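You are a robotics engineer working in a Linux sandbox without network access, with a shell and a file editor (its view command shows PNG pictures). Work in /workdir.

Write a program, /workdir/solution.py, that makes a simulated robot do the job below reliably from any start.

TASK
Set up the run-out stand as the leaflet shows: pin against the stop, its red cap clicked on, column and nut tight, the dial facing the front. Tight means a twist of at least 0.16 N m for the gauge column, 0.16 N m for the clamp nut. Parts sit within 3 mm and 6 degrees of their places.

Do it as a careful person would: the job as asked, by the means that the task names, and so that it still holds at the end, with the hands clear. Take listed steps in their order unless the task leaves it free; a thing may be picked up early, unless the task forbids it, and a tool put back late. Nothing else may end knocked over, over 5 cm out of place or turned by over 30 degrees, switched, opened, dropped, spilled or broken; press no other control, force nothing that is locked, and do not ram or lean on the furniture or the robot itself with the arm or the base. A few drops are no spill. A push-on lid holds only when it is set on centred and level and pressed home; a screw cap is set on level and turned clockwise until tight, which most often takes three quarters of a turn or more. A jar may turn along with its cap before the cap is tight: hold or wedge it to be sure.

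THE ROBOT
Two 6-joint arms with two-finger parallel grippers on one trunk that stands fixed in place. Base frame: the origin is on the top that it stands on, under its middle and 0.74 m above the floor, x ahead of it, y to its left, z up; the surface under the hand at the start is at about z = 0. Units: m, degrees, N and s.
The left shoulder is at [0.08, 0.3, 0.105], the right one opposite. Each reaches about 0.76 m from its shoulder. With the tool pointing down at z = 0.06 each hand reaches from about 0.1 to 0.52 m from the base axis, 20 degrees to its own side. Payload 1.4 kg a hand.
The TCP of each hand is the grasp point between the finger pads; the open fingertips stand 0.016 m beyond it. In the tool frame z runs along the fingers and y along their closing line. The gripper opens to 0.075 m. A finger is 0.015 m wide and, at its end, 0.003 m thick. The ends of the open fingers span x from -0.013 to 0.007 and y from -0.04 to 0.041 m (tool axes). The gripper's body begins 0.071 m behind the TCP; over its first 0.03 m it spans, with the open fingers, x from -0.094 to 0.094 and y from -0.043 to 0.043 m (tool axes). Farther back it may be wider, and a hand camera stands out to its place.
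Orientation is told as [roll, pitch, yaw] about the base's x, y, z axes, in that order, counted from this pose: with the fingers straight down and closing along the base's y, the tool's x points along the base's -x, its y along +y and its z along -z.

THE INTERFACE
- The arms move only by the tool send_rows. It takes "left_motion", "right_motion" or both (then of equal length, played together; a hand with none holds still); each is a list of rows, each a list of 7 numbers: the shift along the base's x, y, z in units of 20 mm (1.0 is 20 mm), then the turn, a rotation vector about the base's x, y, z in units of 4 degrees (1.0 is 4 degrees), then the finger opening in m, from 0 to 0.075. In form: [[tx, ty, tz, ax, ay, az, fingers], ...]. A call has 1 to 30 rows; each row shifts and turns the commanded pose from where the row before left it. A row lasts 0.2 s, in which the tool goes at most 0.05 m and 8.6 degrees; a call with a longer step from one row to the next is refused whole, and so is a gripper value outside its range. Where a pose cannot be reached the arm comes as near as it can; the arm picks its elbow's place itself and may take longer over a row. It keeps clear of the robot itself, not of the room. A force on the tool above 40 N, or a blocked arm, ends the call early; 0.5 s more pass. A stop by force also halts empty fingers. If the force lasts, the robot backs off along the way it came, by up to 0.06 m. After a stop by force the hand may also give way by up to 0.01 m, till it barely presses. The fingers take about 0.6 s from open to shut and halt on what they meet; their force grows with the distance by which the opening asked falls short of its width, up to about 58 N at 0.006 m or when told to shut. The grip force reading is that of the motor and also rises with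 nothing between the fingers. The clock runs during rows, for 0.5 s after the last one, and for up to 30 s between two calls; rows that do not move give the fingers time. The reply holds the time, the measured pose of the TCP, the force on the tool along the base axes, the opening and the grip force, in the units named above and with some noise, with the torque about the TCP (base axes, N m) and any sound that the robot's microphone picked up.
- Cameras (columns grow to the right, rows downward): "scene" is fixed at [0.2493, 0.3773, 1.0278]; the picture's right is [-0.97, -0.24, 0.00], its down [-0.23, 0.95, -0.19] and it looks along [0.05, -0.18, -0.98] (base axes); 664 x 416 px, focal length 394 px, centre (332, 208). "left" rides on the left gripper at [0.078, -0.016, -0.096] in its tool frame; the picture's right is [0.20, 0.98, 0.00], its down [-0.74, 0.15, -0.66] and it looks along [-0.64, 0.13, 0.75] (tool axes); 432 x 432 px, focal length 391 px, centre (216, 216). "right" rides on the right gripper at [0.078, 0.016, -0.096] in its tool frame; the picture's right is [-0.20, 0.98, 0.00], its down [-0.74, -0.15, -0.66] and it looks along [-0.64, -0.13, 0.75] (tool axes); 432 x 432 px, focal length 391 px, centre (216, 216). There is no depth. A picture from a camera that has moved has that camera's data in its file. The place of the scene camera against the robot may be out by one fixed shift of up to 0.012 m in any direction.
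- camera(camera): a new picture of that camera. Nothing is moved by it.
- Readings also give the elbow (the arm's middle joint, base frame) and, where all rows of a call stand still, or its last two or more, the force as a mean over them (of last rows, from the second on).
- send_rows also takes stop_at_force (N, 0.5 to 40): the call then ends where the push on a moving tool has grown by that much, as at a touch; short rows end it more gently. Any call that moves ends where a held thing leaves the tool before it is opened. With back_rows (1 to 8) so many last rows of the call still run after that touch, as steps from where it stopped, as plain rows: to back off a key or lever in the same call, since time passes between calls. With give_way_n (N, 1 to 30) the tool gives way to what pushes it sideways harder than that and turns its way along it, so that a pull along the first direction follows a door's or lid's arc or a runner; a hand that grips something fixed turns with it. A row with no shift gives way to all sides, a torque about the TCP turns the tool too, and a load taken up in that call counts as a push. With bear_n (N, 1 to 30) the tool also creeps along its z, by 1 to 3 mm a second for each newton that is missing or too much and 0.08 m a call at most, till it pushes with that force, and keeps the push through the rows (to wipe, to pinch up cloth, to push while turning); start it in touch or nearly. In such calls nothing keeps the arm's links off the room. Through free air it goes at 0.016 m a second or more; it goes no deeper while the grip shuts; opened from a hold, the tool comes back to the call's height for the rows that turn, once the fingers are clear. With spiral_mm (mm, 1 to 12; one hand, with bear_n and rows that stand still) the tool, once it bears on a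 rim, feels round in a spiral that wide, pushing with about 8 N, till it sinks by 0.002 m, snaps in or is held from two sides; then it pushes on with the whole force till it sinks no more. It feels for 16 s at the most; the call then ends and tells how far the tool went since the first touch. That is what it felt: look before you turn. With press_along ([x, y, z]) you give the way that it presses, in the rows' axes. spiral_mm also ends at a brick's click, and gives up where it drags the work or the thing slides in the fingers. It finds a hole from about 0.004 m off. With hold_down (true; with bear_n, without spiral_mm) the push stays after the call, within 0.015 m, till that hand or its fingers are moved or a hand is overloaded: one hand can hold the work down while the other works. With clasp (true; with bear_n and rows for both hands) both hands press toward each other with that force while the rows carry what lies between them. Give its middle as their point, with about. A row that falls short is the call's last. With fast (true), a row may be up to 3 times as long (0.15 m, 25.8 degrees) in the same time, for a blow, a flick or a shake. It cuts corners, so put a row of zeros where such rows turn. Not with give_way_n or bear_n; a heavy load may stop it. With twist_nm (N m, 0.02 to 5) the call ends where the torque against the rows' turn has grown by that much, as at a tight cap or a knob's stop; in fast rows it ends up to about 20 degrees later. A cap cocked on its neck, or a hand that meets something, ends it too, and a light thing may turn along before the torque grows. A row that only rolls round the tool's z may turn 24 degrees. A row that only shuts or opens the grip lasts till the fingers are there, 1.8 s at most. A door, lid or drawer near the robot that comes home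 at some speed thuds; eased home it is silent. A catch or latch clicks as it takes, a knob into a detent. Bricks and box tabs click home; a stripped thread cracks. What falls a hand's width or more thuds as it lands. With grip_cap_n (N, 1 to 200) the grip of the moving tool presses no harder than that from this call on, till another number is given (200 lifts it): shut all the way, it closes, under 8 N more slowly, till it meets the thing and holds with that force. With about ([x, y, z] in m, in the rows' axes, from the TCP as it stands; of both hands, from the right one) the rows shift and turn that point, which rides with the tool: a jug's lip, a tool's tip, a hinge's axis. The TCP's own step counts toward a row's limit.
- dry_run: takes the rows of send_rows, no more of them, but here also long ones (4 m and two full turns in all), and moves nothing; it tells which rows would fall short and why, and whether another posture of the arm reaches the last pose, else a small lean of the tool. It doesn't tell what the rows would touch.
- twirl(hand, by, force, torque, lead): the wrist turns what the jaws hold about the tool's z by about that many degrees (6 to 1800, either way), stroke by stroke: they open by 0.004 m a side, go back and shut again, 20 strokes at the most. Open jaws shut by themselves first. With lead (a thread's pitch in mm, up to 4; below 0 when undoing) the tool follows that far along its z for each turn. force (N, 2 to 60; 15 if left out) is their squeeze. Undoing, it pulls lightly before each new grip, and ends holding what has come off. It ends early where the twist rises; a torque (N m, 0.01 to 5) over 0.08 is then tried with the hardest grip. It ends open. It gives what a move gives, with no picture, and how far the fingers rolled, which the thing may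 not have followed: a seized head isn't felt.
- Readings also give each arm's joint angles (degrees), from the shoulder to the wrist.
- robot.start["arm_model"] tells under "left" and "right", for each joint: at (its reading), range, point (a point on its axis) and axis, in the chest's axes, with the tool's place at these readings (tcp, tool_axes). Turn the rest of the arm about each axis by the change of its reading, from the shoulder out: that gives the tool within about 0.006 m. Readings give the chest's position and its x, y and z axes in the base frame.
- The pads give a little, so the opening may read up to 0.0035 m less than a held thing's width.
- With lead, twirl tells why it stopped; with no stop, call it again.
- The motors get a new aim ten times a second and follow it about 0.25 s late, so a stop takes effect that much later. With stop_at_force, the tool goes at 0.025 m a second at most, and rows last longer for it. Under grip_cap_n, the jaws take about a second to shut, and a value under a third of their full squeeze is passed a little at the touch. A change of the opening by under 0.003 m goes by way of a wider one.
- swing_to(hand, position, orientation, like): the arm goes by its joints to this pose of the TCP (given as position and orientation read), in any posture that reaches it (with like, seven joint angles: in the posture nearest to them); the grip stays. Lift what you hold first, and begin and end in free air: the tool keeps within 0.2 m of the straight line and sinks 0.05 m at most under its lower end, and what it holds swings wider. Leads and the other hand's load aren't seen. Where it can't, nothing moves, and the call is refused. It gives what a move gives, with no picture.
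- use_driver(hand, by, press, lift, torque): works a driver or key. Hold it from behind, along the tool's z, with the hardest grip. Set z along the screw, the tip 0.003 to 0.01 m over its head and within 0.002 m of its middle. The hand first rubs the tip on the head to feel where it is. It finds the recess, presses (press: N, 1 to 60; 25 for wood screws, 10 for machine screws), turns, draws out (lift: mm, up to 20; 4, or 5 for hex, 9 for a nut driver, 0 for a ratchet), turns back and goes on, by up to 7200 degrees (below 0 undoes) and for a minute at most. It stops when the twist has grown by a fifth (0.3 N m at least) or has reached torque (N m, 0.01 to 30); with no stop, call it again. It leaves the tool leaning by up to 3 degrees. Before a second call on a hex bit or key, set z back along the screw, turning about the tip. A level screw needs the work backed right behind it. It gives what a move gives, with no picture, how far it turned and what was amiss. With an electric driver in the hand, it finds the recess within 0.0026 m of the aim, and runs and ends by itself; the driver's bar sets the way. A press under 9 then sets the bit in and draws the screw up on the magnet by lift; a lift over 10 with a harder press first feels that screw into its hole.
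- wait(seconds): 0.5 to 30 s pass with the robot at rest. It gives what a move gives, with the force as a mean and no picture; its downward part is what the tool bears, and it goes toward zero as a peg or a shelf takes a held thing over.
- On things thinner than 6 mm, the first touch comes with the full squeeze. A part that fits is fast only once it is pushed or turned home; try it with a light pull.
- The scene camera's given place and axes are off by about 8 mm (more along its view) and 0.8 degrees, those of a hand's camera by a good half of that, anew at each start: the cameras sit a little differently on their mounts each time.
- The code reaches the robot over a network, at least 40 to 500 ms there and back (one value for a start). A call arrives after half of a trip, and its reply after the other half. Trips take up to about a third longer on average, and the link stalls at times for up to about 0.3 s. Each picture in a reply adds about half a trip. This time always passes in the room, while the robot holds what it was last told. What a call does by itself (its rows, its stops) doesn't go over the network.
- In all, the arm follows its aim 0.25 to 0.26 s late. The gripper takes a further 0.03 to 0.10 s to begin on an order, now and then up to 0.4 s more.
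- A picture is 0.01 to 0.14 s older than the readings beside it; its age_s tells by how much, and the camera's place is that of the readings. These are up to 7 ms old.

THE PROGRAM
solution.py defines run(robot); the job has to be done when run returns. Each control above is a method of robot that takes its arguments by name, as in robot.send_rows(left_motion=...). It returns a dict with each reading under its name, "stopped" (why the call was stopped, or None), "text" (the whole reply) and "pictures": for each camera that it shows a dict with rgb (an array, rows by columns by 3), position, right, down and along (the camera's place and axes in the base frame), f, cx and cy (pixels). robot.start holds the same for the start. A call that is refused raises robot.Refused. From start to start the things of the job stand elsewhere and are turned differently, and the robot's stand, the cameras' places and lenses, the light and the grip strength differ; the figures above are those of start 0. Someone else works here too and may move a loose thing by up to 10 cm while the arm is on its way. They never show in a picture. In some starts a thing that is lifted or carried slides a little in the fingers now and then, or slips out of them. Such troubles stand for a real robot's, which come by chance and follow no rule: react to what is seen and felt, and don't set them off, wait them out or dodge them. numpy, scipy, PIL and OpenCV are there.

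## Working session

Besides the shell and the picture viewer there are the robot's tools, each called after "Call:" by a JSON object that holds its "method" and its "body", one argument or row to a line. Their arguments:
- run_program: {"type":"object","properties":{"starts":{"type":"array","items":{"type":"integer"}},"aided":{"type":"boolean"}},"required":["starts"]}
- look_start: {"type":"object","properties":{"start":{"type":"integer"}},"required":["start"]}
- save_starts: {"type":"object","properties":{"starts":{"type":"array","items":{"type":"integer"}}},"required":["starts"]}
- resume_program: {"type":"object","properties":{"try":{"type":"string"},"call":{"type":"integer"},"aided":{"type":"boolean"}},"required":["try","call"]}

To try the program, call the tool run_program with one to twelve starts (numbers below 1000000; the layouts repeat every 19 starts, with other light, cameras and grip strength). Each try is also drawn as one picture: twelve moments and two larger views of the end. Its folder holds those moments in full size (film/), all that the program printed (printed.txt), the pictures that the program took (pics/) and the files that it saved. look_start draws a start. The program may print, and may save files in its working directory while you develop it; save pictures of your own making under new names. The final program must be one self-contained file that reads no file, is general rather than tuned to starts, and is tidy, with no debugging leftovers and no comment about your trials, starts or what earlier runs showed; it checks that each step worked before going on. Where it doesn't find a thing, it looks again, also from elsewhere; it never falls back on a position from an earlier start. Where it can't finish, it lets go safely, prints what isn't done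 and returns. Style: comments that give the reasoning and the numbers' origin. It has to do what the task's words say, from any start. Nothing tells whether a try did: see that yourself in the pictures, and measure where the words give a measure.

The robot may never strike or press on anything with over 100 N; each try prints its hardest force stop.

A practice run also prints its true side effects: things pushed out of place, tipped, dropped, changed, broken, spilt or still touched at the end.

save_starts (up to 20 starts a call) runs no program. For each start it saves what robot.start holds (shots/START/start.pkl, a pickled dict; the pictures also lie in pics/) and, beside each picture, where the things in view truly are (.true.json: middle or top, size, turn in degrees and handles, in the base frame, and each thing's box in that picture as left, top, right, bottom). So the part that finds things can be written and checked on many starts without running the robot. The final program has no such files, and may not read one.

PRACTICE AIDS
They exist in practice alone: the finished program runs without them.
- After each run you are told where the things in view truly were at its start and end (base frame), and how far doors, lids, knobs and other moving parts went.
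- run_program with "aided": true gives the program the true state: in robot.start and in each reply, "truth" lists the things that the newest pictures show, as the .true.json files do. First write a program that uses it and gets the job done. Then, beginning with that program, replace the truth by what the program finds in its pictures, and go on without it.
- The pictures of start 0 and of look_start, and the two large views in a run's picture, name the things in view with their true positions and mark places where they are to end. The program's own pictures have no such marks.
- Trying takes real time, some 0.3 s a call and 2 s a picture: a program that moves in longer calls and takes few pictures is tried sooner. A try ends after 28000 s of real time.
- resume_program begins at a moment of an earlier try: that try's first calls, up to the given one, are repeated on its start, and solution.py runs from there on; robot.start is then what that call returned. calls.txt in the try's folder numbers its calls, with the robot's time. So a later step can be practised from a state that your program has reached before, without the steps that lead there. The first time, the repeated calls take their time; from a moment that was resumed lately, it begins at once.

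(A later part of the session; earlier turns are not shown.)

```bash
cd /workdir; for s in 2 4 6 9; do echo == $s; cut -c1-200 runs/016_start$s/log.txt | head -50; done
```

```text
== 2
[  11] 72 46 room 0.019923912478934894 True
[  13] 54 28 room 0.019923912478934894 True
[  15] 36 10 room 0.019923912478934852 True
[  18] 18 -8 room 0.01992391247893495 True
[  20] 0 -26 room 0.019923912478934908 True
[  23] -18 -44 room 0.019923912478934908 True
[  25] -36 -62 room 0.01992391247893492 True
[  27] -54 -80 room 0.019923912478934852 True
[  29] -72 -98 room 0.017065665752752326 True
[  37]      settle [0.6 0.6 0.5] [ 0.2   0.05 -0.18  0.11  0.15  0.43] [ 1.   0.9  0.3  1.  -1.   1. ] [0. 0. 0. 0. 0. 0.]
[  37]      settle [ 0.5 -0.4  0.6] [-0.01 -0.1  -0.07 -0.06  0.   -0.07] [ 1.   0.6  0.   0.5 -0.5  0.5] [0.12 0.   0.   0.07 0.   0.26]
[  38]      settle [ 0.3 -0.7  0.7] [-0.11 -0.05 -0.14  0.02 -0.    0.02] [ 0.9  0.4 -0.7  0.2 -0.2  0.2] [0.12 0.   0.   0.07 0.   0.26]
[  39]      settle [-0.7  0.4 -0.2] [ 0.01 -0.17  0.24 -0.06 -0.    0.01] [ 0.4  0.1 -1.   0.1 -0.1  0.1] [0.12 0.   0.   0.07 0.   0.26]
[  39]      settle [-0.9 -0.1 -0.3] [-0.1  -0.1   0.19 -0.02  0.   -0.01] [ 0.4 -0.5 -0.1  0.1 -0.1  0.1] [0.12 0.   0.   0.07 0.   0.26]
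[  40] target 0 True
[  41]     down [-0.7 -0.8  0.3]
[  41]     down [ 0.  -0.8  1.7]
[  42]     down [-0.5 -1.2  1.8]
[  43]     down [-0.2 -1.2  1.1]
[  43]      settle [ 0.2 -1.9 -0. ] [-0.12  0.07 -0.11 -0.1   0.27 -0.13] [-1.  1. -1.  1.  1. -1.] [0.12 0.   0.   0.07 0.   0.26]
[  44]      settle [ 0.4 -0.2 -0.3] [-0.13 -0.06  0.12 -0.2  -0.2  -0.09] [-1.   1.  -1.   0.5  0.5 -0.5] [ 0.05  0.04 -0.06  0.07  0.16  0.18]
[  45]      settle [ 0.3  0.6 -0.2] [ 0.13  0.05  0.    0.   -0.    0.04] [-1.   1.  -1.   0.2  0.2 -0.2] [-0.03  0.04 -0.06  0.07  0.16  0.18]
[  45]      settle [-0.5  0.9 -0.2] [ 0.13 -0.15  0.23 -0.04  0.   -0.01] [-0.3  1.  -1.   0.1  0.1 -0.1] [-0.03  0.07 -0.06  0.07  0.16  0.18]
[  46]      settle [0.1 0.2 0.4] [ 0.04 -0.1   0.01 -0.03  0.01  0.02] [ 0.3  0.5 -0.   0.1  0.1 -0.1] [-0.03  0.07 -0.06  0.07  0.16  0.18]
[  47] target 1 False
[  47]     down [ 0.2 -0.3  1.7]
[  48]     down [-0.1 -0.9  1.6]
[  49]     down [-0.1 -0.8  1.9]
[  49]     down [-0.4 -0.1  0.6]
[  50]      settle [-0.5 -0.6  0.3] [-0.04 -0.07  0.01  0.03  0.04 -0.53] [-1.   1.  -1.   1.  -0.3 -1. ] [-0.03  0.07 -0.06  0.07  0.16  0.18]
[  51]      settle [ 0.8 -0.1 -0.2] [ 0.02 -0.1   0.11 -0.28 -0.    0.17] [-1.   0.5 -0.8  0.5 -0.1 -0.5] [-0.06  0.07 -0.06  0.08  0.16 -0.13]
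[  52]      settle [0.3 0.8 0.2] [ 0.19 -0.05  0.    0.01  0.04  0.11] [-0.3  0.1 -0.4 -0.7  0.1 -1. ] [-0.06  0.07 -0.06  0.08  0.16 -0.13]
[  52]      settle [ 0.1 -0.1  0.3] [-0.01 -0.01 -0.07  0.03 -0.    0.01] [ 0.6 -0.2 -0.3 -0.4  0.  -0.5] [-0.06  0.07 -0.06  0.08  0.16 -0.13]
[  52] target 2 True
[  53]     down [0.3 0.8 0.9]
[  54]     down [-0.5  0.1  0.4]
[  54]     down [-0.5  0.2  0.1]
[  55]     down [-0.4  0.2  0.2]
[  56]      settle [-1.3  0.6  0.7] [-0.13 -0.02 -0.07  0.38 -0.16  0.12] [-1.  1. -1.  1. -1.  1.] [-0.06  0.07 -0.06  0.08  0.16 -0.13]
[  56]      settle [ 0.4 -0.   0.1] [ 0.03 -0.4   0.38 -0.46 -0.    0.03] [-1.  -1.   0.6  0.5 -0.5  0.5] [-0.14  0.07 -0.11  0.31  0.07 -0.06]
[  56] target 3 True
[  57]     down [ 0.4  0.5 -1. ]
[  58]     down [ 0.3  0.7 -1. ]
[  58]     down [ 0.2  0.  -1.3]
[  59]     down [ 0.2  0.7 -1.4]
[  60]      settle [ 1.5 -0.3 -0.3] [ 0.18 -0.17  0.19 -0.5   0.13 -0.01] [-1.  1. -1.  1. -1. -1.] [-0.14  0.07 -0.11  0.31  0.07 -0.06]
[  61]      settle [ 0.4  0.6 -0.2] [ 0.15 -0.38  0.46 -0.45  0.04  0.06] [-0.1  0.1 -0.  -1.  -0.3 -1. ] [-0.14  0.07 -0.11  0.31  0.07 -0.06]
[  61]      settle [ 0.1  0.7 -0.1] [ 0.13  0.07 -0.05  0.11  0.01 -0.01] [ 0.6  0.4 -0.1 -0.5 -0.2 -0.5] [-0.14  0.07 -0.11  0.04  0.07 -0.06]
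[  62]      settle [0.1 0.6 0.1] [ 0.09 -0.02 -0.    0.05 -0.    0.07] [ 1.   0.2  0.2 -0.2 -0.1 -0.2] [-0.14  0.07 -0.11  0.04  0.07 -0.06]
[  62]      settle [0.5 0.1 0.3] [ 0.06 -0.02 -0.07 -0.02 -0.01 -0.04] [ 1.  -0.2  0.5 -0.1 -0.  -0.1] [-0.08  0.07 -0.11  0.04  0.07 -0.06]
== 4
[  10] 72 45 room 0.019668999985010857 True
[  13] 54 27 room 0.019668999985010857 True
[  15] 36 9 room 0.019668999985010843 True
[  17] 18 -9 room 0.019668999985010857 True
[  19] 0 -27 room 0.01966899998501083 True
[  21] -18 -45 room 0.01966899998501083 True
[  23] -36 -63 room 0.019668999985010843 True
[  25] -54 -81 room 0.019668999985010843 True
[  27] -72 -99 room 0.01722033751118944 True
[  34]      settle [ 0.5 -0.1  1. ] [ 0.03 -0.1  -0.16  0.04  0.06  0.25] [ 1.   0.4  0.8  1.  -1.   1. ] [0. 0. 0. 0. 0. 0.]
[  35]      settle [ 1.  -0.7  0.8] [ 0.17 -0.18 -0.07 -0.2   0.21 -0.26] [ 1.  -0.3  0.2  0.5 -0.5  0.5] [0.02 0.   0.   0.02 0.   0.15]
[  35]      settle [-0.2 -0.3 -0.1] [-0.11 -0.03  0.05 -0.03 -0.04 -0.08] [ 1.  -1.  -0.3 -0.3  0.8  0.5] [0.12 0.   0.   0.02 0.   0.15]
[  35] target 0 True
[  36]     down [-1.2  0.2 -0.3]
[  37]     down [-1.3  0.5 -1.3]
[  37]     down [-0.6  1.1 -1.2]
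[  38]     down [-0.9  1.  -0.8]
[  38]      settle [-0.7 -0.  -0.1] [-0.14 -0.18  0.23 -0.1  -0.13 -0.06] [ 1.   1.  -1.   1.   1.   0.6] [0.12 0.   0.   0.02 0.   0.15]
[  39]      settle [ 0.1  0.  -0.5] [-0.06 -0.04  0.15 -0.17 -0.1   0.  ] [ 0.7  0.6 -0.4  0.5  0.5  0.3] [0.12 0.   0.   0.02 0.   0.15]
[  40]      settle [ 0.2  0.  -0.2] [ 0.02  0.16 -0.11  0.07 -0.    0.01] [ 0.8  1.  -0.4  0.2  0.2  0.2] [0.12 0.   0.   0.02 0.   0.15]
[  40] target 1 True
[  40]     down [ 0.2 -0.8  0.5]
[  41]     down [-0.6  0.1  0.4]
[  41]     down [ 0.2 -0.1  0.1]
[  42]     down [-0.4 -0.1  0.7]
[  42]      settle [-0.5 -0.  -0.3] [ 0.09 -0.04  0.12 -0.02  0.14 -0.3 ] [-1.   1.  -1.   1.  -0.3 -1. ] [0.12 0.   0.   0.02 0.   0.15]
[  43]      settle [-0.6  0.4 -0.3] [-0.09 -0.29  0.38 -0.22 -0.1   0.17] [-1.   0.9 -0.5  0.5 -0.1 -0.5] [ 0.12  0.    0.    0.02  0.   -0.03]
[  43]      settle [-0.5  0.4 -0.4] [ 0.02 -0.05  0.16 -0.02 -0.    0.01] [-1.   0.5  0.3  0.2 -0.1 -0.2] [ 0.06  0.    0.    0.02  0.   -0.03]
[  44]      settle [-0.6  0.3 -0.3] [-0.01 -0.04  0.13  0.02  0.   -0.02] [-0.9  0.4  1.   0.1 -0.  -0.1] [ 0.06  0.    0.    0.02  0.   -0.03]
[  44]      settle [ 0.1 -0.2  0.6] [-0.02 -0.07 -0.08  0.04 -0.   -0.01] [-0.9  0.1  1.   0.1 -0.  -0.1] [ 0.06  0.    0.08  0.02  0.   -0.03]
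[  45] target 2 True
[  45]     down [-0.4  0.1  0.7]
[  46]     down [-0.1 -0.1  1.1]
[  46]     down [0.1 0.  0.7]
[  47]     down [0.4 0.4 1. ]
[  47]      settle [-1.3 -0.   0.4] [-0.2   0.04 -0.08  0.33 -0.06  0.16] [-1.   1.  -1.   1.  -1.   0.3] [ 0.06  0.    0.08  0.02  0.   -0.03]
[  48]      settle [-0.1 -1.1 -0.1] [-0.07 -0.35  0.38 -0.45  0.2  -0.03] [-1.  -0.4  0.3  0.5 -0.5  0.2] [-0.05  0.02  0.03  0.22 -0.03 -0.03]
[  49]      settle [-0.2  0.2 -0.6] [-0.04 -0.06  0.22 -0.15 -0.1  -0.03] [-1.   0.1 -0.2  0.2 -0.2  0.1] [-0.09  0.02  0.03  0.22 -0.03 -0.03]
[  49]      settle [ 0.9  0.6 -0.3] [ 0.2   0.06 -0.01 -0.1   0.   -0.03] [-0.9  0.5  0.2  0.1 -0.1  0. ] [-0.12  0.02  0.03  0.22 -0.03 -0.03]
[  50]      settle [ 0.3  0.4 -0.2] [ 0.1   0.07 -0.01  0.   -0.    0.  ] [ 0.1  1.  -0.4  0.1 -0.1  0. ] [-0.12  0.02  0.03  0.22 -0.03 -0.03]
[  51] target 3 True
[  51]     down [ 0.2 -0.2  1.1]
[  52]     down [0.2 0.5 1. ]
[  53]     down [0.6 0.8 0.9]
[  53]     down [1.2 0.6 1. ]
[  54]      settle [ 0.8  1.1 -1.2] [ 0.24 -0.18  0.46 -0.45 -0.05 -0.07] [-1.   1.  -1.   1.   0.6 -1. ] [-0.12  0.06  0.03  0.22 -0.03 -0.03]
[  55]      settle [-0.   0.5 -1.4] [ 0.05 -0.05  0.38 -0.3  -0.01  0.09] [ 0.3  1.  -1.   0.5  0.3 -0.5] [-0.12  0.06  0.03  0.22 -0.03 -0.07]
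[  55]      settle [-0.3  0.6 -1.4] [ 0.06  0.16  0.16 -0.02  0.   -0.01] [ 0.7  1.  -0.7  0.2  0.2 -0.2] [-0.12  0.06  0.03  0.22 -0.03 -0.07]
[  56]      settle [-0.3  0.6 -0.7] [ 0.13 -0.33  0.55 -0.4   0.07 -0.03] [ 1.   1.   0.   0.1  0.1 -0.1] [-0.12  0.16  0.03  0.22 -0.03 -0.07]
[  57]      settle [ 0.8 -0.3  0.6] [-0.01 -0.38  0.24 -0.43 -0.07 -0.01] [ 1.  -1.   1.  -1.   0.1 -0.2] [-0.12  0.16  0.03  0.22 -0.03 -0.07]
== 6
[  11] 72 48 room 0.020237397323683695 True
[  15] 54 30 room 0.020237397323683723 True
[  18] 36 12 room 0.020237397323683695 True
[  20] 18 -6 room 0.020237397323683695 True
[  23] 0 -24 room 0.020237397323683737 True
[  26] -18 -42 room 0.02023739732368371 True
[  29] -36 -60 room 0.020237397323683737 True
[  32] -54 -78 room 0.02023739732368371 True
[  35] -72 -96 room 0.01850279142998927 True
[  45]      settle [-0.8  0.8  0. ] [ 0.   -0.16  0.19  0.04 -0.05  0.27] [ 1.   0.7  1.  -0.3 -1.   1. ] [0. 0. 0. 0. 0. 0.]
[  45]      settle [ 0.2 -0.3  1.1] [-0.   -0.2  -0.08  0.01  0.01 -0.19] [ 1.  -0.3  1.  -0.1 -0.5  0.5] [ 0.    0.    0.12  0.   -0.03  0.16]
[  46]      settle [-0.2  0.1  0.3] [-0.01 -0.12  0.05 -0.   -0.    0.03] [ 0.8 -1.   0.7 -0.1 -0.2  0.2] [ 0.    0.    0.12  0.   -0.03  0.16]
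[  46] target 0 True
[  47]     down [0.2 0.1 0.3]
[  48]     down [ 1.  -0.5  0.8]
[  48]     down [-0.4 -0.2 -0.4]
[  49]     down [ 0.2 -0.2  0.3]
[  50]      settle [ 0.4 -0.5 -0. ] [ 0.06  0.09 -0.11 -0.02  0.17 -0.01] [-0.3  1.  -1.   1.   1.   1. ] [ 0.    0.    0.12  0.   -0.03  0.16]
[  51]      settle [-0.1 -0.3 -0.2] [-0.12 -0.22  0.27 -0.28 -0.09 -0.06] [-0.6  1.  -1.   0.5  0.5  0.5] [0.   0.06 0.05 0.   0.07 0.16]
[  51] target 1 True
[  51]     down [-0.1  0.   0.2]
[  52]     down [0.1 0.7 0.8]
[  53]     down [ 0.1 -0.   1.2]
[  53]     down [-0.2  0.   0.5]
[  54]      settle [-0.3 -0.4  0.3] [-0.07  0.04 -0.11  0.13 -0.06 -0.43] [-1.  1. -1.  1.  1. -1.] [0.   0.06 0.05 0.   0.07 0.16]
[  55]      settle [ 1.  -0.1 -0.9] [ 0.03 -0.18  0.34 -0.53 -0.    0.22] [-1.   0.5 -0.9  0.5  0.5 -0.5] [-0.04  0.08 -0.02  0.08  0.07 -0.09]
[  56]      settle [ 0.8 -0.1 -0.6] [ 0.05  0.33 -0.23  0.06  0.   -0.01] [-0.7  1.  -1.   0.2  0.2 -0.2] [-0.04  0.08 -0.02  0.08  0.07 -0.09]
[  56]      settle [ 0.3 -0.7  0.1] [-0.1   0.14 -0.19  0.05  0.   -0.05] [-0.5  1.  -1.   0.1  0.1 -0.1] [-0.04  0.27 -0.16  0.08  0.07 -0.09]
[  57]      settle [-0.3  0.2 -0.1] [ 0.   -0.13  0.16 -0.09 -0.    0.02] [-1.   1.  -1.   0.1  0.1 -0.1] [-0.04  0.36 -0.27  0.08  0.07 -0.09]
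[  57] target 2 True
[  58]     down [-0.9  0.6  1.3]
[  58]     down [-1.1  0.8  1.5]
[  59]     down [-1.   0.5  1.1]
[  60]     down [-0.8  0.3  1.6]
[  61]      settle [-0.9  0.7  0.2] [ 0.   -0.15  0.16  0.08 -0.06  0.09] [-1.  1. -1.  1. -1.  0.] [-0.04  0.36 -0.27  0.08  0.07 -0.09]
[  61]      settle [ 0.3  0.8 -0.1] [ 0.24 -0.21  0.25 -0.23  0.1   0.08] [-0.7 -0.1  0.2  0.5 -0.5  0. ] [-0.04  0.36 -0.27  0.13  0.04 -0.09]
[  62]      settle [-0.5  0.6  0.9] [ 0.02 -0.32  0.16 -0.01 -0.1  -0.07] [ 0.2 -0.   0.3  0.2 -0.2  0. ] [-0.04  0.36 -0.27  0.13  0.04 -0.09]
[  63]      settle [-0.3  0.3  1. ] [ 0.03 -0.24  0.05  0.04 -0.    0.05] [ 0.6 -1.   1.   0.1 -0.1  0. ] [-0.04  0.36 -0.27  0.13  0.04 -0.09]
[  63]      settle [-0.3  0.3  1. ] [ 0.04 -0.28  0.09  0.    0.    0.  ] [ 0.8 -1.   1.   0.1 -0.1  0. ] [-0.04  0.21 -0.25  0.13  0.04 -0.09]
[  64] target 3 True
[  65]     down [ 0.   0.5 -0.1]
[  65]     down [-0.2 -0.1  0.3]
[  66]     down [-0.8 -0.5  0.7]
[  67]     down [-0.5 -0.5 -0.1]
[  68]      settle [-1.  -0.7 -0.3] [-0.02 -0.02  0.1   0.03  0.26 -0.08] [-1.  1. -1.  1. -1. -1.] [-0.04  0.04 -0.19  0.13  0.04 -0.09]
[  69]      settle [-0.7 -0.2 -0.6] [-0.11 -0.14  0.3  -0.18 -0.01  0.09] [-1.   0.8 -0.3  0.5 -0.5 -0.5] [-0.05  0.04 -0.19  0.15  0.04 -0.14]
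[  70]      settle [-0.6  0.8 -0.2] [ 0.08 -0.17  0.26 -0.05 -0.01 -0.03] [-1.   0.9  0.2  0.2 -0.2 -0.2] [-0.12  0.04 -0.19  0.15  0.04 -0.14]
[  70]      settle [-0.6  0.9 -0.1] [ 0.09 -0.14  0.22 -0.   -0.    0.01] [-0.6  0.3  1.   0.1 -0.1 -0.1] [-0.12  0.04 -0.19  0.15  0.04 -0.14]
[  71]      settle [0.2 1.  0.1] [ 0.18 -0.07  0.05  0.   -0.01 -0.01] [-0.2 -0.4  1.   0.1 -0.1 -0.1] [-0.12  0.04 -0.06  0.15  0.04 -0.14]
[  72] target 4 True
== 9
[  11] 72 53 room 0.019646963190645433 True
[  13] 54 35 room 0.019646963190645406 True
[  15] 36 17 room 0.019646963190645392 True
[  18] 18 -1 room 0.019646963190645392 True
[  21] 0 -19 room 0.019646963190645364 True
[  23] -18 -37 room 0.019646963190645392 True
[  26] -36 -55 room 0.019646963190645392 True
[  28] -54 -73 room 0.01964696319064535 True
[  31] -72 -91 room 0.019646963190645406 True
[  41]      settle [-0.6  0.5  0.4] [ 0.07  0.02 -0.09  0.25  0.05  0.21] [ 1.  1. -1.  1. -1.  1.] [0. 0. 0. 0. 0. 0.]
[  41]      settle [ 0.9 -0.7  1. ] [-0.07 -0.04 -0.24  0.01  0.   -0.04] [ 1.  -0.2 -0.2  0.5 -0.5  0.5] [ 0.04  0.01 -0.06  0.15  0.    0.13]
[  42]      settle [-0.9 -0.2 -0.4] [-0.09 -0.27  0.38 -0.19 -0.   -0.01] [ 0.6 -0.4 -1.   0.2 -0.2  0.2] [ 0.04  0.01 -0.06  0.15  0.    0.13]
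[  43]      settle [-0.8 -0.2 -0.4] [-0.11  0.05  0.06  0.1  -0.   -0.01] [ 0.1 -0.7 -0.1  0.1 -0.1  0.1] [ 0.04  0.01 -0.06  0.15  0.    0.13]
[  43]      settle [0.6 0.  0.5] [ 0.06  0.05 -0.2   0.06  0.   -0.04] [-0.4 -1.   0.7  0.1 -0.1  0.1] [ 0.04  0.01 -0.06  0.15  0.    0.13]
[  44] target 0 True
[  45]     down [-0.  -0.5 -1. ]
[  45]     down [ 0.6 -0.1 -0.8]
[  46]     down [ 0.5 -0.8  0.2]
[  47]     down [ 0.5 -0.7  0.5]
[  48]      settle [-0.4 -0.1 -0.1] [-0.08 -0.13  0.17 -0.09 -0.03  0.02] [-0.9  1.  -1.   1.   1.  -0.8] [ 0.04  0.01 -0.06  0.15  0.    0.13]
[  48] target 1 True
[  48]     down [ 0.6  0.5 -0.2]
[  49]     down [0.5 0.2 0.3]
[  49]     down [ 0.4 -1.   1.2]
[  50]     down [ 0.7 -0.9  0.4]
[  51]      settle [ 0.2 -0.7 -0.2] [ 0.02  0.06 -0.04 -0.06  0.14 -0.26] [-1.   1.  -1.   1.  -0.3 -1. ] [ 0.04  0.01 -0.06  0.15  0.    0.13]
[  51]      settle [ 1.4 -0.5 -0.4] [-0.09  0.13 -0.1  -0.21 -0.1   0.13] [-1.   1.  -1.   0.5 -0.1 -0.5] [ 0.04  0.05 -0.08  0.15  0.   -0.03]
[  52]      settle [ 0.4  0.1 -0.5] [ 0.04  0.2  -0.1   0.03  0.    0.05] [-1.   1.  -1.   0.2 -0.1 -0.2] [-0.01  0.13 -0.15  0.15  0.   -0.03]
[  53]      settle [0.2 0.1 0.2] [ 0.03 -0.07  0.02 -0.05 -0.   -0.02] [-0.7  1.  -1.   0.1 -0.  -0.1] [-0.01  0.25 -0.21  0.15  0.   -0.03]
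[  53] target 2 True
[  53]     down [ 0.5 -0.5  1.3]
[  54]     down [0.1 0.1 0.9]
[  55]     down [ 0.1 -0.5  1. ]
[  55]     down [-0.3 -0.1  0.6]
[  56]      settle [-1.5  0.3  1. ] [-0.01 -0.13 -0.03  0.35  0.05  0.05] [-1.   1.  -1.   1.  -1.   0.2] [-0.01  0.25 -0.21  0.15  0.   -0.03]
[  56]      settle [ 0.9 -1.1  0.3] [-0.08 -0.29  0.19 -0.45  0.1   0.05] [-1.  -1.   0.6  0.5 -0.5  0.1] [-0.02  0.25 -0.23  0.36  0.   -0.03]
[  57]      settle [-1.5  0.3 -1.5] [-0.05  0.03  0.39 -0.03  0.   -0.  ] [-1.  -0.2 -0.7  0.2 -0.2  0.1] [-0.07  0.07 -0.23  0.36  0.   -0.03]
[  58]      settle [ 0.3  0.9 -0.5] [ 0.18  0.11  0.   -0.01 -0.    0.03] [-1.   0.1  1.   0.1 -0.1  0. ] [-0.1   0.07 -0.23  0.36  0.   -0.03]
[  59]      settle [ 0.2 -0.1 -0.2] [ 0.02  0.08 -0.03 -0.02  0.   -0.07] [-0.1  0.7  1.   0.1 -0.1  0. ] [-0.1   0.07 -0.22  0.36  0.   -0.03]
[  59] target 3 True
[  59]     down [ 1.5 -0.6  0.7]
[  60]     down [ 0.8  0.  -0.2]
[  60]     down [ 1.5 -0.6  1.2]
[  61]     down [0.7 0.1 0.7]
[  62]      settle [ 1.1 -0.2 -0.2] [-0.13 -0.01  0.   -0.24 -0.35 -0.41] [-1.   1.  -1.   1.   0.6 -1. ] [-0.1   0.07 -0.22  0.36  0.   -0.03]
[  63]      settle [ 0.7  0.4 -0.7] [ 0.1  -0.19  0.35 -0.42 -0.06 -0.08] [-1.   0.9 -1.  -0.2 -1.  -1. ] [-0.18  0.07 -0.22  0.36  0.   -0.27]
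[  64]      settle [-0.1  0.3 -1.3] [ 0.07  0.15  0.13 -0.07  0.01 -0.06] [-0.4  1.  -1.  -0.1 -0.5 -0.5] [-0.18  0.07 -0.22  0.36 -0.03 -0.32]
[  64]      settle [-0.6  0.9 -0.2] [ 0.1  -0.25  0.37 -0.15 -0.02  0.04] [-0.1  1.  -0.7 -0.1 -0.2 -0.2] [-0.18  0.16 -0.22  0.36 -0.03 -0.32]
[  65]      settle [1.  0.4 0.8] [ 0.1  -0.5   0.33 -0.49 -0.08 -0.08] [ 0.3 -1.   1.  -1.  -0.6 -0.8] [-0.18  0.16 -0.22  0.36 -0.03 -0.32]
[  65] target 4 True
```

```bash
cd /workdir; for s in 2 4 6 9; do echo == $s; grep -E 'offset|resumed|still|KEYS|STOP' runs/016_start$s/log.txt | cut -c1-250; done; grep -h False runs/016_start*/log.txt | grep room | head; cat runs/015_start9/log.txt | grep -i -E 'sound|click' | head -3; grep -ril -E 'click' runs/01[35]*/ --include=*.txt | head
```

```text
== 2
[  66] offset [ 5.17  0.34 -0.39 -0.09  0.03  1.39]
[  67] resumed True 0.9000000000000057 [ 0.2  -0.2   0.1  -0.13 -0.05  0.1 ] time: 81.5
[  68]   still [ 0.2  -0.2   0.1  -0.13 -0.05  0.1 ]
[  69]   still [ 0.2  -0.1   0.1  -0.13 -0.05  0.1 ]
== 4
[  60] offset [ 4.09 -1.17 -0.1  -0.12  0.11  1.37]
[  61] resumed True 0.7000000000000028 [ 0.   -0.4   0.1  -0.04 -0.09  0.1 ] time: 73.8
[  62]   still [ 0.   -0.4   0.1  -0.04 -0.09  0.1 ]
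[  63]   still [ 0.   -0.4   0.1  -0.04 -0.09  0.1 ]
== 6
[  75] offset [ 4.42  1.72 -0.14  0.04 -0.21  1.67]
[  76] resumed True 1.0 [ 0.5   0.2   0.4   0.05 -0.13  0.1 ] time: 87.9
[  77]   still [ 0.5   0.2   0.4   0.05 -0.13  0.1 ]
[  78]   still [ 0.5   0.2   0.4   0.05 -0.13  0.1 ]
== 9
[  69] offset [ 3.57  0.78 -0.13 -0.02  0.1   1.27]
[  69] resumed True 0.7999999999999972 [ 0.4  -0.2  -0.3   0.03  0.09  0.3 ] time: 79.2
[  70]   still [ 0.   -0.2  -0.5   0.03  0.09  0.2 ]
[  71]   still [ 0.   -0.2  -0.5   0.03  0.09  0.2 ]
```

Call:
{"method": "run_program", "body": {
  "starts": [10,11,12,13,14,15,16,17,18],
  "aided": true
}}

```text
start 10: the program ran to its end; ended at 77 s after 85 calls; force stops 0; side effects: none; picture: runs/017_start10/film.png
truly, at the start (base frame, m): stand base middle [0.393, -0.176, 0.016], turned -67.0 degrees; vee block middle [0.178, -0.145, 0.02], turned -2.0 degrees; vee block middle [0.112, -0.169, 0.02], turned 55.0 degrees; end stop middle [0.145, 0.042, 0.031], turned -72.0 degrees; stepped test pin middle [0.298, -0.022, 0.083], turned -59.0 degrees; guide rod middle [0.27, 0.025, 0.065], turned -59.0 degrees; height sleeve middle [0.648, -0.25, 0.025], turned -26.0 degrees; gauge arm middle [0.371, -0.408, 0.008], turned -168.0 degrees; dial gauge middle [0.234, 0.085, 0.061], turned -47.0 degrees; turning cap middle [0.512, -0.423, 0.009], turned -17.0 degrees; gauge column middle [0.556, -0.277, 0.045], turned -29.0 degrees; clamp nut middle [0.454, -0.365, 0.01], turned -67.0 degrees; gauge holder middle [0.266, 0.032, 0.023], turned -59.0 degrees; leaflet middle [0.584, 0.016, 0.133], turned -42.0 degrees; insulating tape middle [0.057, 0.594, 0.01], turned -45.0 degrees
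truly, at the end (base frame, m): stand base middle [0.393, -0.176, 0.016], turned -67.0 degrees; vee block middle [0.112, -0.169, 0.02], turned 55.0 degrees; end stop middle [0.145, 0.042, 0.031], turned -72.0 degrees; stepped test pin middle [0.298, -0.022, 0.083], turned -59.0 degrees; guide rod middle [0.27, 0.025, 0.065], turned -59.0 degrees; height sleeve middle [0.648, -0.25, 0.025], turned -26.0 degrees; gauge arm middle [0.371, -0.408, 0.008], turned -168.0 degrees; dial gauge middle [0.234, 0.085, 0.061], turned -47.0 degrees; turning cap middle [0.512, -0.423, 0.009], turned -17.0 degrees; gauge column middle [0.556, -0.277, 0.045], turned -29.0 degrees; clamp nut middle [0.454, -0.365, 0.01], turned -67.0 degrees; gauge holder middle [0.266, 0.032, 0.023], turned -59.0 degrees; leaflet middle [0.584, 0.016, 0.133], turned -42.0 degrees

start 11: the program ran to its end; ended at 35 s after 40 calls; force stops 0; side effects: none; picture: runs/017_start11/film.png
truly, at the start (base frame, m): stand base middle [0.302, 0.205, 0.016], turned -110.0 degrees; vee block middle [0.314, 0.42, 0.02], turned -139.0 degrees; vee block middle [0.418, 0.432, 0.02], turned -23.0 degrees; end stop middle [0.475, 0.488, 0.031], turned -103.0 degrees; stepped test pin middle [0.476, 0.343, 0.083], turned -145.0 degrees; guide rod middle [0.52, 0.374, 0.065], turned -145.0 degrees; height sleeve middle [0.122, -0.049, 0.025], turned -128.0 degrees; gauge arm middle [0.081, 0.135, 0.008], turned 167.0 degrees; dial gauge middle [0.577, 0.414, 0.061], turned -133.0 degrees; turning cap middle [0.114, 0.038, 0.009], turned -119.0 degrees; gauge column middle [0.246, -0.015, 0.045], turned -120.0 degrees; clamp nut middle [0.19, 0.062, 0.01], turned -116.0 degrees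; leaflet middle [0.496, -0.014, 0.133], turned -147.0 degrees; gauge holder middle [0.526, 0.379, 0.023], turned -145.0 degrees
truly, at the end (base frame, m): stand base middle [0.302, 0.205, 0.016], turned -110.0 degrees; vee block middle [0.314, 0.42, 0.02], turned -139.0 degrees; vee block middle [0.418, 0.432, 0.02], turned -23.0 degrees; end stop middle [0.475, 0.488, 0.031], turned -103.0 degrees; stepped test pin middle [0.476, 0.343, 0.083], turned -145.0 degrees; guide rod middle [0.52, 0.374, 0.065], turned -145.0 degrees; height sleeve middle [0.122, -0.049, 0.025], turned -128.0 degrees; gauge arm middle [0.081, 0.135, 0.008], turned 167.0 degrees; dial gauge middle [0.577, 0.414, 0.061], turned -133.0 degrees; turning cap middle [0.114, 0.038, 0.009], turned -119.0 degrees; gauge column middle [0.246, -0.015, 0.045], turned -120.0 degrees; clamp nut middle [0.19, 0.062, 0.01], turned -116.0 degrees; marker pen middle [0.262, -0.346, 0.009], turned -165.0 degrees; gauge holder middle [0.526, 0.379, 0.023], turned -145.0 degrees; worn wheel middle [-0.12, -0.474, 0.007], turned -135.0 degrees; leaflet middle [0.496, -0.014, 0.133], turned -147.0 degrees

start 12: the program ran to its end; ended at 46 s after 40 calls; force stops 0; side effects: none; picture: runs/017_start12/film.png
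truly, at the start (base frame, m): stand base middle [0.293, 0.118, 0.016], turned -130.0 degrees; vee block middle [0.398, 0.305, 0.02], turned -116.0 degrees; vee block middle [0.327, 0.379, 0.02], turned -32.0 degrees; end stop middle [0.391, 0.446, 0.031], turned -140.0 degrees; stepped test pin middle [0.525, 0.191, 0.083], turned -99.0 degrees; guide rod middle [0.533, 0.245, 0.065], turned -99.0 degrees; height sleeve middle [0.154, 0.024, 0.025], turned -132.0 degrees; gauge arm middle [0.108, 0.181, 0.008], turned 170.0 degrees; dial gauge middle [0.544, 0.314, 0.061], turned -87.0 degrees; turning cap middle [0.101, 0.006, 0.009], turned -125.0 degrees; gauge column middle [0.331, -0.04, 0.045], turned -134.0 degrees; clamp nut middle [0.231, -0.06, 0.01], turned -162.0 degrees; gauge holder middle [0.535, 0.253, 0.023], turned -99.0 degrees; marker pen middle [0.262, -0.417, 0.009], turned -165.0 degrees; leaflet middle [0.575, 0.001, 0.133], turned -132.0 degrees
truly, at the end (base frame, m): stand base middle [0.293, 0.118, 0.016], turned -130.0 degrees; vee block middle [0.398, 0.305, 0.02], turned -116.0 degrees; vee block middle [0.327, 0.379, 0.02], turned -32.0 degrees; end stop middle [0.391, 0.446, 0.031], turned -140.0 degrees; stepped test pin middle [0.525, 0.191, 0.083], turned -99.0 degrees; guide rod middle [0.533, 0.245, 0.065], turned -99.0 degrees; height sleeve middle [0.154, 0.024, 0.025], turned -132.0 degrees; gauge arm middle [0.108, 0.181, 0.008], turned 170.0 degrees; dial gauge middle [0.544, 0.314, 0.061], turned -87.0 degrees; turning cap middle [0.101, 0.006, 0.009], turned -125.0 degrees; gauge column middle [0.331, -0.04, 0.045], turned -134.0 degrees; clamp nut middle [0.231, -0.06, 0.01], turned -162.0 degrees; marker pen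 middle [0.262, -0.417, 0.009], turned -165.0 degrees; gauge holder middle [0.535, 0.253, 0.023], turned -99.0 degrees; worn wheel middle [-0.12, -0.544, 0.007], turned -135.0 degrees

start 13: the program ran to its end; ended at 41 s after 40 calls; force stops 0; side effects: none; picture: runs/017_start13/film.png
truly, at the start (base frame, m): stand base middle [0.302, 0.18, 0.016], turned -126.0 degrees; vee block middle [0.365, 0.348, 0.02], turned -141.0 degrees; vee block middle [0.286, 0.393, 0.02], turned -17.0 degrees; end stop middle [0.451, 0.468, 0.031], turned -108.0 degrees; stepped test pin middle [0.437, 0.3, 0.083], turned -169.0 degrees; height sleeve middle [0.304, -0.001, 0.025], turned -110.0 degrees; gauge arm middle [0.115, 0.167, 0.008], turned 136.0 degrees; dial gauge middle [0.558, 0.324, 0.061], turned -157.0 degrees; turning cap middle [0.198, 0.064, 0.009], turned -150.0 degrees; gauge column middle [0.366, 0.063, 0.045], turned -138.0 degrees; clamp nut middle [0.132, 0.108, 0.01], turned -132.0 degrees; gauge holder middle [0.497, 0.312, 0.023], turned -169.0 degrees; marker pen middle [0.262, -0.346, 0.009], turned -165.0 degrees; leaflet middle [0.604, 0.055, 0.133], turned -134.0 degrees
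truly, at the end (base frame, m): stand base middle [0.302, 0.18, 0.016], turned -126.0 degrees; vee block middle [0.365, 0.348, 0.02], turned -141.0 degrees; vee block middle [0.286, 0.393, 0.02], turned -17.0 degrees; end stop middle [0.451, 0.468, 0.031], turned -108.0 degrees; stepped test pin middle [0.437, 0.3, 0.083], turned -169.0 degrees; guide rod middle [0.489, 0.31, 0.065], turned -169.0 degrees; height sleeve middle [0.304, -0.001, 0.025], turned -110.0 degrees; gauge arm middle [0.115, 0.167, 0.008], turned 136.0 degrees; dial gauge middle [0.558, 0.324, 0.061], turned -157.0 degrees; turning cap middle [0.198, 0.064, 0.009], turned -150.0 degrees; gauge column middle [0.366, 0.063, 0.045], turned -138.0 degrees; clamp nut middle [0.132, 0.108, 0.01], turned -132.0 degrees; marker pen middle [0.262, -0.346, 0.009], turned -165.0 degrees; gauge holder middle [0.497, 0.312, 0.023], turned -169.0 degrees; worn wheel middle [-0.12, -0.474, 0.007], turned -135.0 degrees

start 14: the program ran to its end; ended at 37 s after 40 calls; force stops 0; side effects: none; picture: runs/017_start14/film.png
truly, at the start (base frame, m): stand base middle [0.358, -0.204, 0.016], turned -34.0 degrees; vee block middle [0.26, -0.072, 0.02], turned -40.0 degrees; vee block middle [0.168, -0.08, 0.02], turned 75.0 degrees; end stop middle [0.03, -0.104, 0.031], turned -36.0 degrees; stepped test pin middle [0.228, 0.005, 0.083], turned -51.0 degrees; guide rod middle [0.194, 0.047, 0.065], turned -51.0 degrees; height sleeve middle [0.579, -0.399, 0.025], turned -70.0 degrees; gauge arm middle [0.352, -0.438, 0.008], turned -138.0 degrees; dial gauge middle [0.15, 0.102, 0.061], turned -39.0 degrees; turning cap middle [0.411, -0.392, 0.009], turned -64.0 degrees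; gauge column middle [0.537, -0.259, 0.045], turned -60.0 degrees; clamp nut middle [0.467, -0.351, 0.01], turned -52.0 degrees; gauge holder middle [0.189, 0.053, 0.023], turned -51.0 degrees; leaflet middle [0.632, -0.048, 0.133], turned -59.0 degrees
truly, at the end (base frame, m): stand base middle [0.358, -0.204, 0.016], turned -34.0 degrees; vee block middle [0.26, -0.072, 0.02], turned -40.0 degrees; vee block middle [0.168, -0.08, 0.02], turned 75.0 degrees; end stop middle [0.03, -0.104, 0.031], turned -36.0 degrees; stepped test pin middle [0.228, 0.005, 0.083], turned -51.0 degrees; guide rod middle [0.194, 0.047, 0.065], turned -51.0 degrees; height sleeve middle [0.579, -0.399, 0.025], turned -70.0 degrees; gauge arm middle [0.352, -0.438, 0.008], turned -138.0 degrees; dial gauge middle [0.15, 0.102, 0.061], turned -39.0 degrees; turning cap middle [0.411, -0.392, 0.009], turned -64.0 degrees; gauge column middle [0.537, -0.259, 0.045], turned -60.0 degrees; clamp nut middle [0.467, -0.351, 0.01], turned -52.0 degrees; gauge holder middle [0.189, 0.053, 0.023], turned -51.0 degrees

start 15: the program ran to its end; ended at 38 s after 40 calls; force stops 0; side effects: none; picture: runs/017_start15/film.png
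truly, at the start (base frame, m): stand base middle [0.365, -0.149, 0.016], turned -48.0 degrees; vee block middle [0.213, -0.229, 0.02], turned -9.0 degrees; vee block middle [0.163, -0.124, 0.02], turned 76.0 degrees; end stop middle [0.049, -0.094, 0.031], turned -35.0 degrees; stepped test pin middle [0.232, 0.002, 0.083], turned -45.0 degrees; guide rod middle [0.194, 0.04, 0.065], turned -45.0 degrees; height sleeve middle [0.63, -0.307, 0.025], turned -66.0 degrees; gauge arm middle [0.438, -0.457, 0.008], turned -172.0 degrees; dial gauge middle [0.144, 0.09, 0.061], turned -33.0 degrees; turning cap middle [0.411, -0.339, 0.009], turned -65.0 degrees; gauge column middle [0.522, -0.219, 0.045], turned -48.0 degrees; clamp nut middle [0.466, -0.309, 0.01], turned -33.0 degrees; gauge holder middle [0.188, 0.046, 0.023], turned -45.0 degrees; leaflet middle [0.547, -0.034, 0.133], turned -45.0 degrees
truly, at the end (base frame, m): stand base middle [0.365, -0.149, 0.016], turned -48.0 degrees; vee block middle [0.213, -0.229, 0.02], turned -9.0 degrees; vee block middle [0.163, -0.124, 0.02], turned 76.0 degrees; end stop middle [0.049, -0.094, 0.031], turned -35.0 degrees; stepped test pin middle [0.232, 0.002, 0.083], turned -45.0 degrees; guide rod middle [0.194, 0.04, 0.065], turned -45.0 degrees; height sleeve middle [0.63, -0.307, 0.025], turned -66.0 degrees; gauge arm middle [0.438, -0.457, 0.008], turned -172.0 degrees; dial gauge middle [0.144, 0.09, 0.061], turned -33.0 degrees; turning cap middle [0.411, -0.339, 0.009], turned -65.0 degrees; gauge column middle [0.522, -0.219, 0.045], turned -48.0 degrees; clamp nut middle [0.466, -0.309, 0.01], turned -33.0 degrees; gauge holder middle [0.188, 0.046, 0.023], turned -45.0 degrees; insulating tape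 middle [0.057, 0.594, 0.01], turned -45.0 degrees; leaflet middle [0.547, -0.034, 0.133], turned -45.0 degrees

start 16: the program ran to its end; ended at 35 s after 40 calls; force stops 0; side effects: none; picture: runs/017_start16/film.png
truly, at the start (base frame, m): stand base middle [0.286, 0.222, 0.016], turned -134.0 degrees; vee block middle [0.352, 0.374, 0.02], turned -126.0 degrees; vee block middle [0.435, 0.372, 0.02], turned -36.0 degrees; end stop middle [0.453, 0.544, 0.031], turned -116.0 degrees; stepped test pin middle [0.473, 0.279, 0.083], turned -150.0 degrees; guide rod middle [0.52, 0.306, 0.065], turned -150.0 degrees; height sleeve middle [0.117, -0.033, 0.025], turned -138.0 degrees; gauge arm middle [0.075, 0.14, 0.008], turned 140.0 degrees; dial gauge middle [0.581, 0.341, 0.061], turned -138.0 degrees; turning cap middle [0.145, 0.044, 0.009], turned -137.0 degrees; gauge column middle [0.299, -0.023, 0.045], turned -152.0 degrees; clamp nut middle [0.249, 0.019, 0.01], turned -138.0 degrees; gauge holder middle [0.527, 0.31, 0.023], turned -150.0 degrees; marker pen middle [0.262, -0.346, 0.009], turned -165.0 degrees; leaflet middle [0.552, 0.026, 0.133], turned -133.0 degrees
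truly, at the end (base frame, m): stand base middle [0.286, 0.222, 0.016], turned -134.0 degrees; vee block middle [0.352, 0.374, 0.02], turned -126.0 degrees; vee block middle [0.435, 0.372, 0.02], turned -36.0 degrees; end stop middle [0.453, 0.544, 0.031], turned -116.0 degrees; stepped test pin middle [0.473, 0.279, 0.083], turned -150.0 degrees; guide rod middle [0.52, 0.306, 0.065], turned -150.0 degrees; height sleeve middle [0.117, -0.033, 0.025], turned -138.0 degrees; gauge arm middle [0.075, 0.14, 0.008], turned 140.0 degrees; dial gauge middle [0.581, 0.341, 0.061], turned -138.0 degrees; turning cap middle [0.145, 0.044, 0.009], turned -137.0 degrees; gauge column middle [0.299, -0.023, 0.045], turned -152.0 degrees; clamp nut middle [0.249, 0.019, 0.01], turned -138.0 degrees; marker pen middle [0.262, -0.346, 0.009], turned -165.0 degrees; gauge holder middle [0.527, 0.31, 0.023], turned -150.0 degrees; worn wheel middle [-0.12, -0.474, 0.007], turned -135.0 degrees; leaflet middle [0.552, 0.026, 0.133], turned -133.0 degrees

start 17: the program ran to its end; ended at 92 s after 86 calls; force stops 0; side effects: none; picture: runs/017_start17/film.png
truly, at the start (base frame, m): stand base middle [0.366, 0.15, 0.016], turned -131.0 degrees; vee block middle [0.455, 0.262, 0.02], turned -121.0 degrees; vee block middle [0.397, 0.388, 0.02], turned -76.0 degrees; end stop middle [0.56, 0.317, 0.031], turned -117.0 degrees; stepped test pin middle [0.564, 0.19, 0.083], turned -123.0 degrees; guide rod middle [0.594, 0.236, 0.065], turned -123.0 degrees; height sleeve middle [0.103, -0.017, 0.025], turned -125.0 degrees; gauge arm middle [0.146, 0.159, 0.008], turned 157.0 degrees; dial gauge middle [0.631, 0.294, 0.061], turned -111.0 degrees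; turning cap middle [0.236, -0.061, 0.009], turned -99.0 degrees; gauge column middle [0.414, -0.009, 0.045], turned -127.0 degrees; clamp nut middle [0.309, -0.045, 0.01], turned -172.0 degrees; marker pen middle [0.297, -0.382, 0.009], turned -165.0 degrees; gauge holder middle [0.598, 0.242, 0.023], turned -123.0 degrees; leaflet middle [0.577, -0.038, 0.133], turned -134.0 degrees
truly, at the end (base frame, m): stand base middle [0.366, 0.15, 0.016], turned -131.0 degrees; vee block middle [0.455, 0.262, 0.02], turned -121.0 degrees; vee block middle [0.397, 0.388, 0.02], turned -76.0 degrees; end stop middle [0.56, 0.317, 0.031], turned -117.0 degrees; stepped test pin middle [0.564, 0.19, 0.083], turned -123.0 degrees; guide rod middle [0.594, 0.236, 0.065], turned -123.0 degrees; height sleeve middle [0.103, -0.017, 0.025], turned -125.0 degrees; gauge arm middle [0.146, 0.159, 0.008], turned 157.0 degrees; dial gauge middle [0.631, 0.294, 0.061], turned -111.0 degrees; turning cap middle [0.236, -0.061, 0.009], turned -99.0 degrees; clamp nut middle [0.309, -0.045, 0.01], turned -172.0 degrees; marker pen middle [0.297, -0.382, 0.009], turned -165.0 degrees; leaflet middle [0.577, -0.038, 0.133], turned -134.0 degrees; gauge holder middle [0.598, 0.242, 0.023], turned -123.0 degrees; worn wheel middle [-0.085, -0.509, 0.007], turned -135.0 degrees

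start 18: the program ran to its end; ended at 35 s after 40 calls; force stops 0; side effects: none; picture: runs/017_start18/film.png
truly, at the start (base frame, m): stand base middle [0.341, 0.173, 0.016], turned -156.0 degrees; vee block middle [0.249, 0.325, 0.02], turned -117.0 degrees; vee block middle [0.312, 0.459, 0.02], turned -78.0 degrees; end stop middle [0.574, 0.47, 0.031], turned -152.0 degrees; stepped test pin middle [0.551, 0.248, 0.083], turned -143.0 degrees; guide rod middle [0.594, 0.28, 0.065], turned -143.0 degrees; height sleeve middle [0.084, 0.026, 0.025], turned -171.0 degrees; gauge arm middle [0.113, 0.188, 0.008], turned 152.0 degrees; dial gauge middle [0.65, 0.322, 0.061], turned -131.0 degrees; turning cap middle [0.135, -0.011, 0.009], turned -127.0 degrees; gauge column middle [0.223, 0.003, 0.045], turned -122.0 degrees; clamp nut middle [0.131, 0.111, 0.01], turned -151.0 degrees; marker pen middle [0.262, -0.346, 0.009], turned -165.0 degrees; gauge holder middle [0.6, 0.285, 0.023], turned -143.0 degrees; leaflet middle [0.571, 0.0, 0.133], turned -136.0 degrees
truly, at the end (base frame, m): stand base middle [0.341, 0.173, 0.016], turned -156.0 degrees; vee block middle [0.249, 0.325, 0.02], turned -117.0 degrees; vee block middle [0.312, 0.459, 0.02], turned -78.0 degrees; end stop middle [0.574, 0.47, 0.031], turned -152.0 degrees; stepped test pin middle [0.551, 0.248, 0.083], turned -143.0 degrees; guide rod middle [0.594, 0.28, 0.065], turned -143.0 degrees; height sleeve middle [0.084, 0.026, 0.025], turned -171.0 degrees; gauge arm middle [0.113, 0.188, 0.008], turned 152.0 degrees; dial gauge middle [0.65, 0.322, 0.061], turned -131.0 degrees; turning cap middle [0.135, -0.011, 0.009], turned -127.0 degrees;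 gauge column middle [0.223, 0.003, 0.045], turned -122.0 degrees; clamp nut middle [0.131, 0.111, 0.01], turned -151.0 degrees; marker pen middle [0.262, -0.346, 0.009], turned -165.0 degrees; worn wheel middle [-0.12, -0.474, 0.007], turned -135.0 degrees; gauge holder middle [0.6, 0.285, 0.023], turned -143.0 degrees
```

```bash
cd /workdir; cat dev/mont.py; cat > dev/data.py <<'E'
import pickle,glob,sys
sys.path.insert(0,'/workdir/dev')
def load(s):
    return pickle.load(open(glob.glob('/workdir/runs/01[67]_start%d/data.pkl'%s)[0],'rb'))
E
cat > dev/t15.py <<'E'
from data import *
import cv2,numpy as np
s=int(sys.argv[1]);D=load(s)
sw=[v['pic']['rgb'][::-1,::-1,::-1] for v in D['views'] if v['tag']=='sweep']
sc=[v['pic']['rgb'][:,:,::-1] for v in D['views'] if v['tag']=='scene']
while len(sw)<9: sw.append(sw[0]*0)
im=np.vstack([np.hstack(sw[i:i+3]) for i in (0,3,6)])
cv2.imwrite('/tmp/a.png',np.vstack([im,np.hstack(sc)[:,:1296]]))
print([ (v['tag'],v.get('side')) for v in D['views']], D['start'].keys())
E
cd dev; python t15.py 13
```

```text
import sys,cv2,numpy as np
def mont(files,out,cols=3,scale=1.0,rot=True,crop=None):
    ims=[]
    for f in files:
        im=cv2.imread(f) if isinstance(f,str) else f
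        if rot: im=im[::-1,::-1]
        if crop: im=im[crop[1]:crop[3],crop[0]:crop[2]]
        im=cv2.resize(im,None,fx=scale,fy=scale,interpolation=cv2.INTER_CUBIC if scale>1 else cv2.INTER_AREA)
        if isinstance(f,str): cv2.putText(im,f.split('/')[-1][:-4],(3,12),0,0.45,(0,255,255),1)
        ims.append(im)
    h=max(i.shape[0] for i in ims);w=max(i.shape[1] for i in ims)
    rows=(len(ims)+cols-1)//cols
    M=np.zeros((rows*h,cols*w,3),np.uint8)
    for i,im in enumerate(ims): M[i//cols*h:i//cols*h+im.shape[0],i%cols*w:i%cols*w+im.shape[1]]=im
    cv2.imwrite(out,M)
if __name__=='__main__':
    mont(sys.argv[5:],sys.argv[1],int(sys.argv[2]),float(sys.argv[3]),sys.argv[4]=='r')
[('tuck', 'left'), ('tuck', 'right'), ('scene', None), ('fingers', 'left'), ('fingers', 'left'), ('fingers', 'left'), ('sweep', 'left'), ('sweep', 'left'), ('sweep', 'left'), ('sweep', 'left'), ('sweep', 'left'), ('sweep', 'left'), ('sweep', 'left'), ('sweep', 'left'), ('sweep', 'left'), ('scene', None)] dict_keys(['stopped', 'text', 'time', 'left_position', 'left_orientation', 'left_contact_force', 'left_moment', 'left_finger_gap', 'left_grip_force', 'left_joint angles', 'left_elbow', 'right_position', 'right_orientation', 'right_contact_force', 'right_moment', 'right_finger_gap', 'right_grip_force', 'right_joint angles', 'right_elbow', 'chest position', 'chest axes', 'truth', 'pictures', 'arm_model'])
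```

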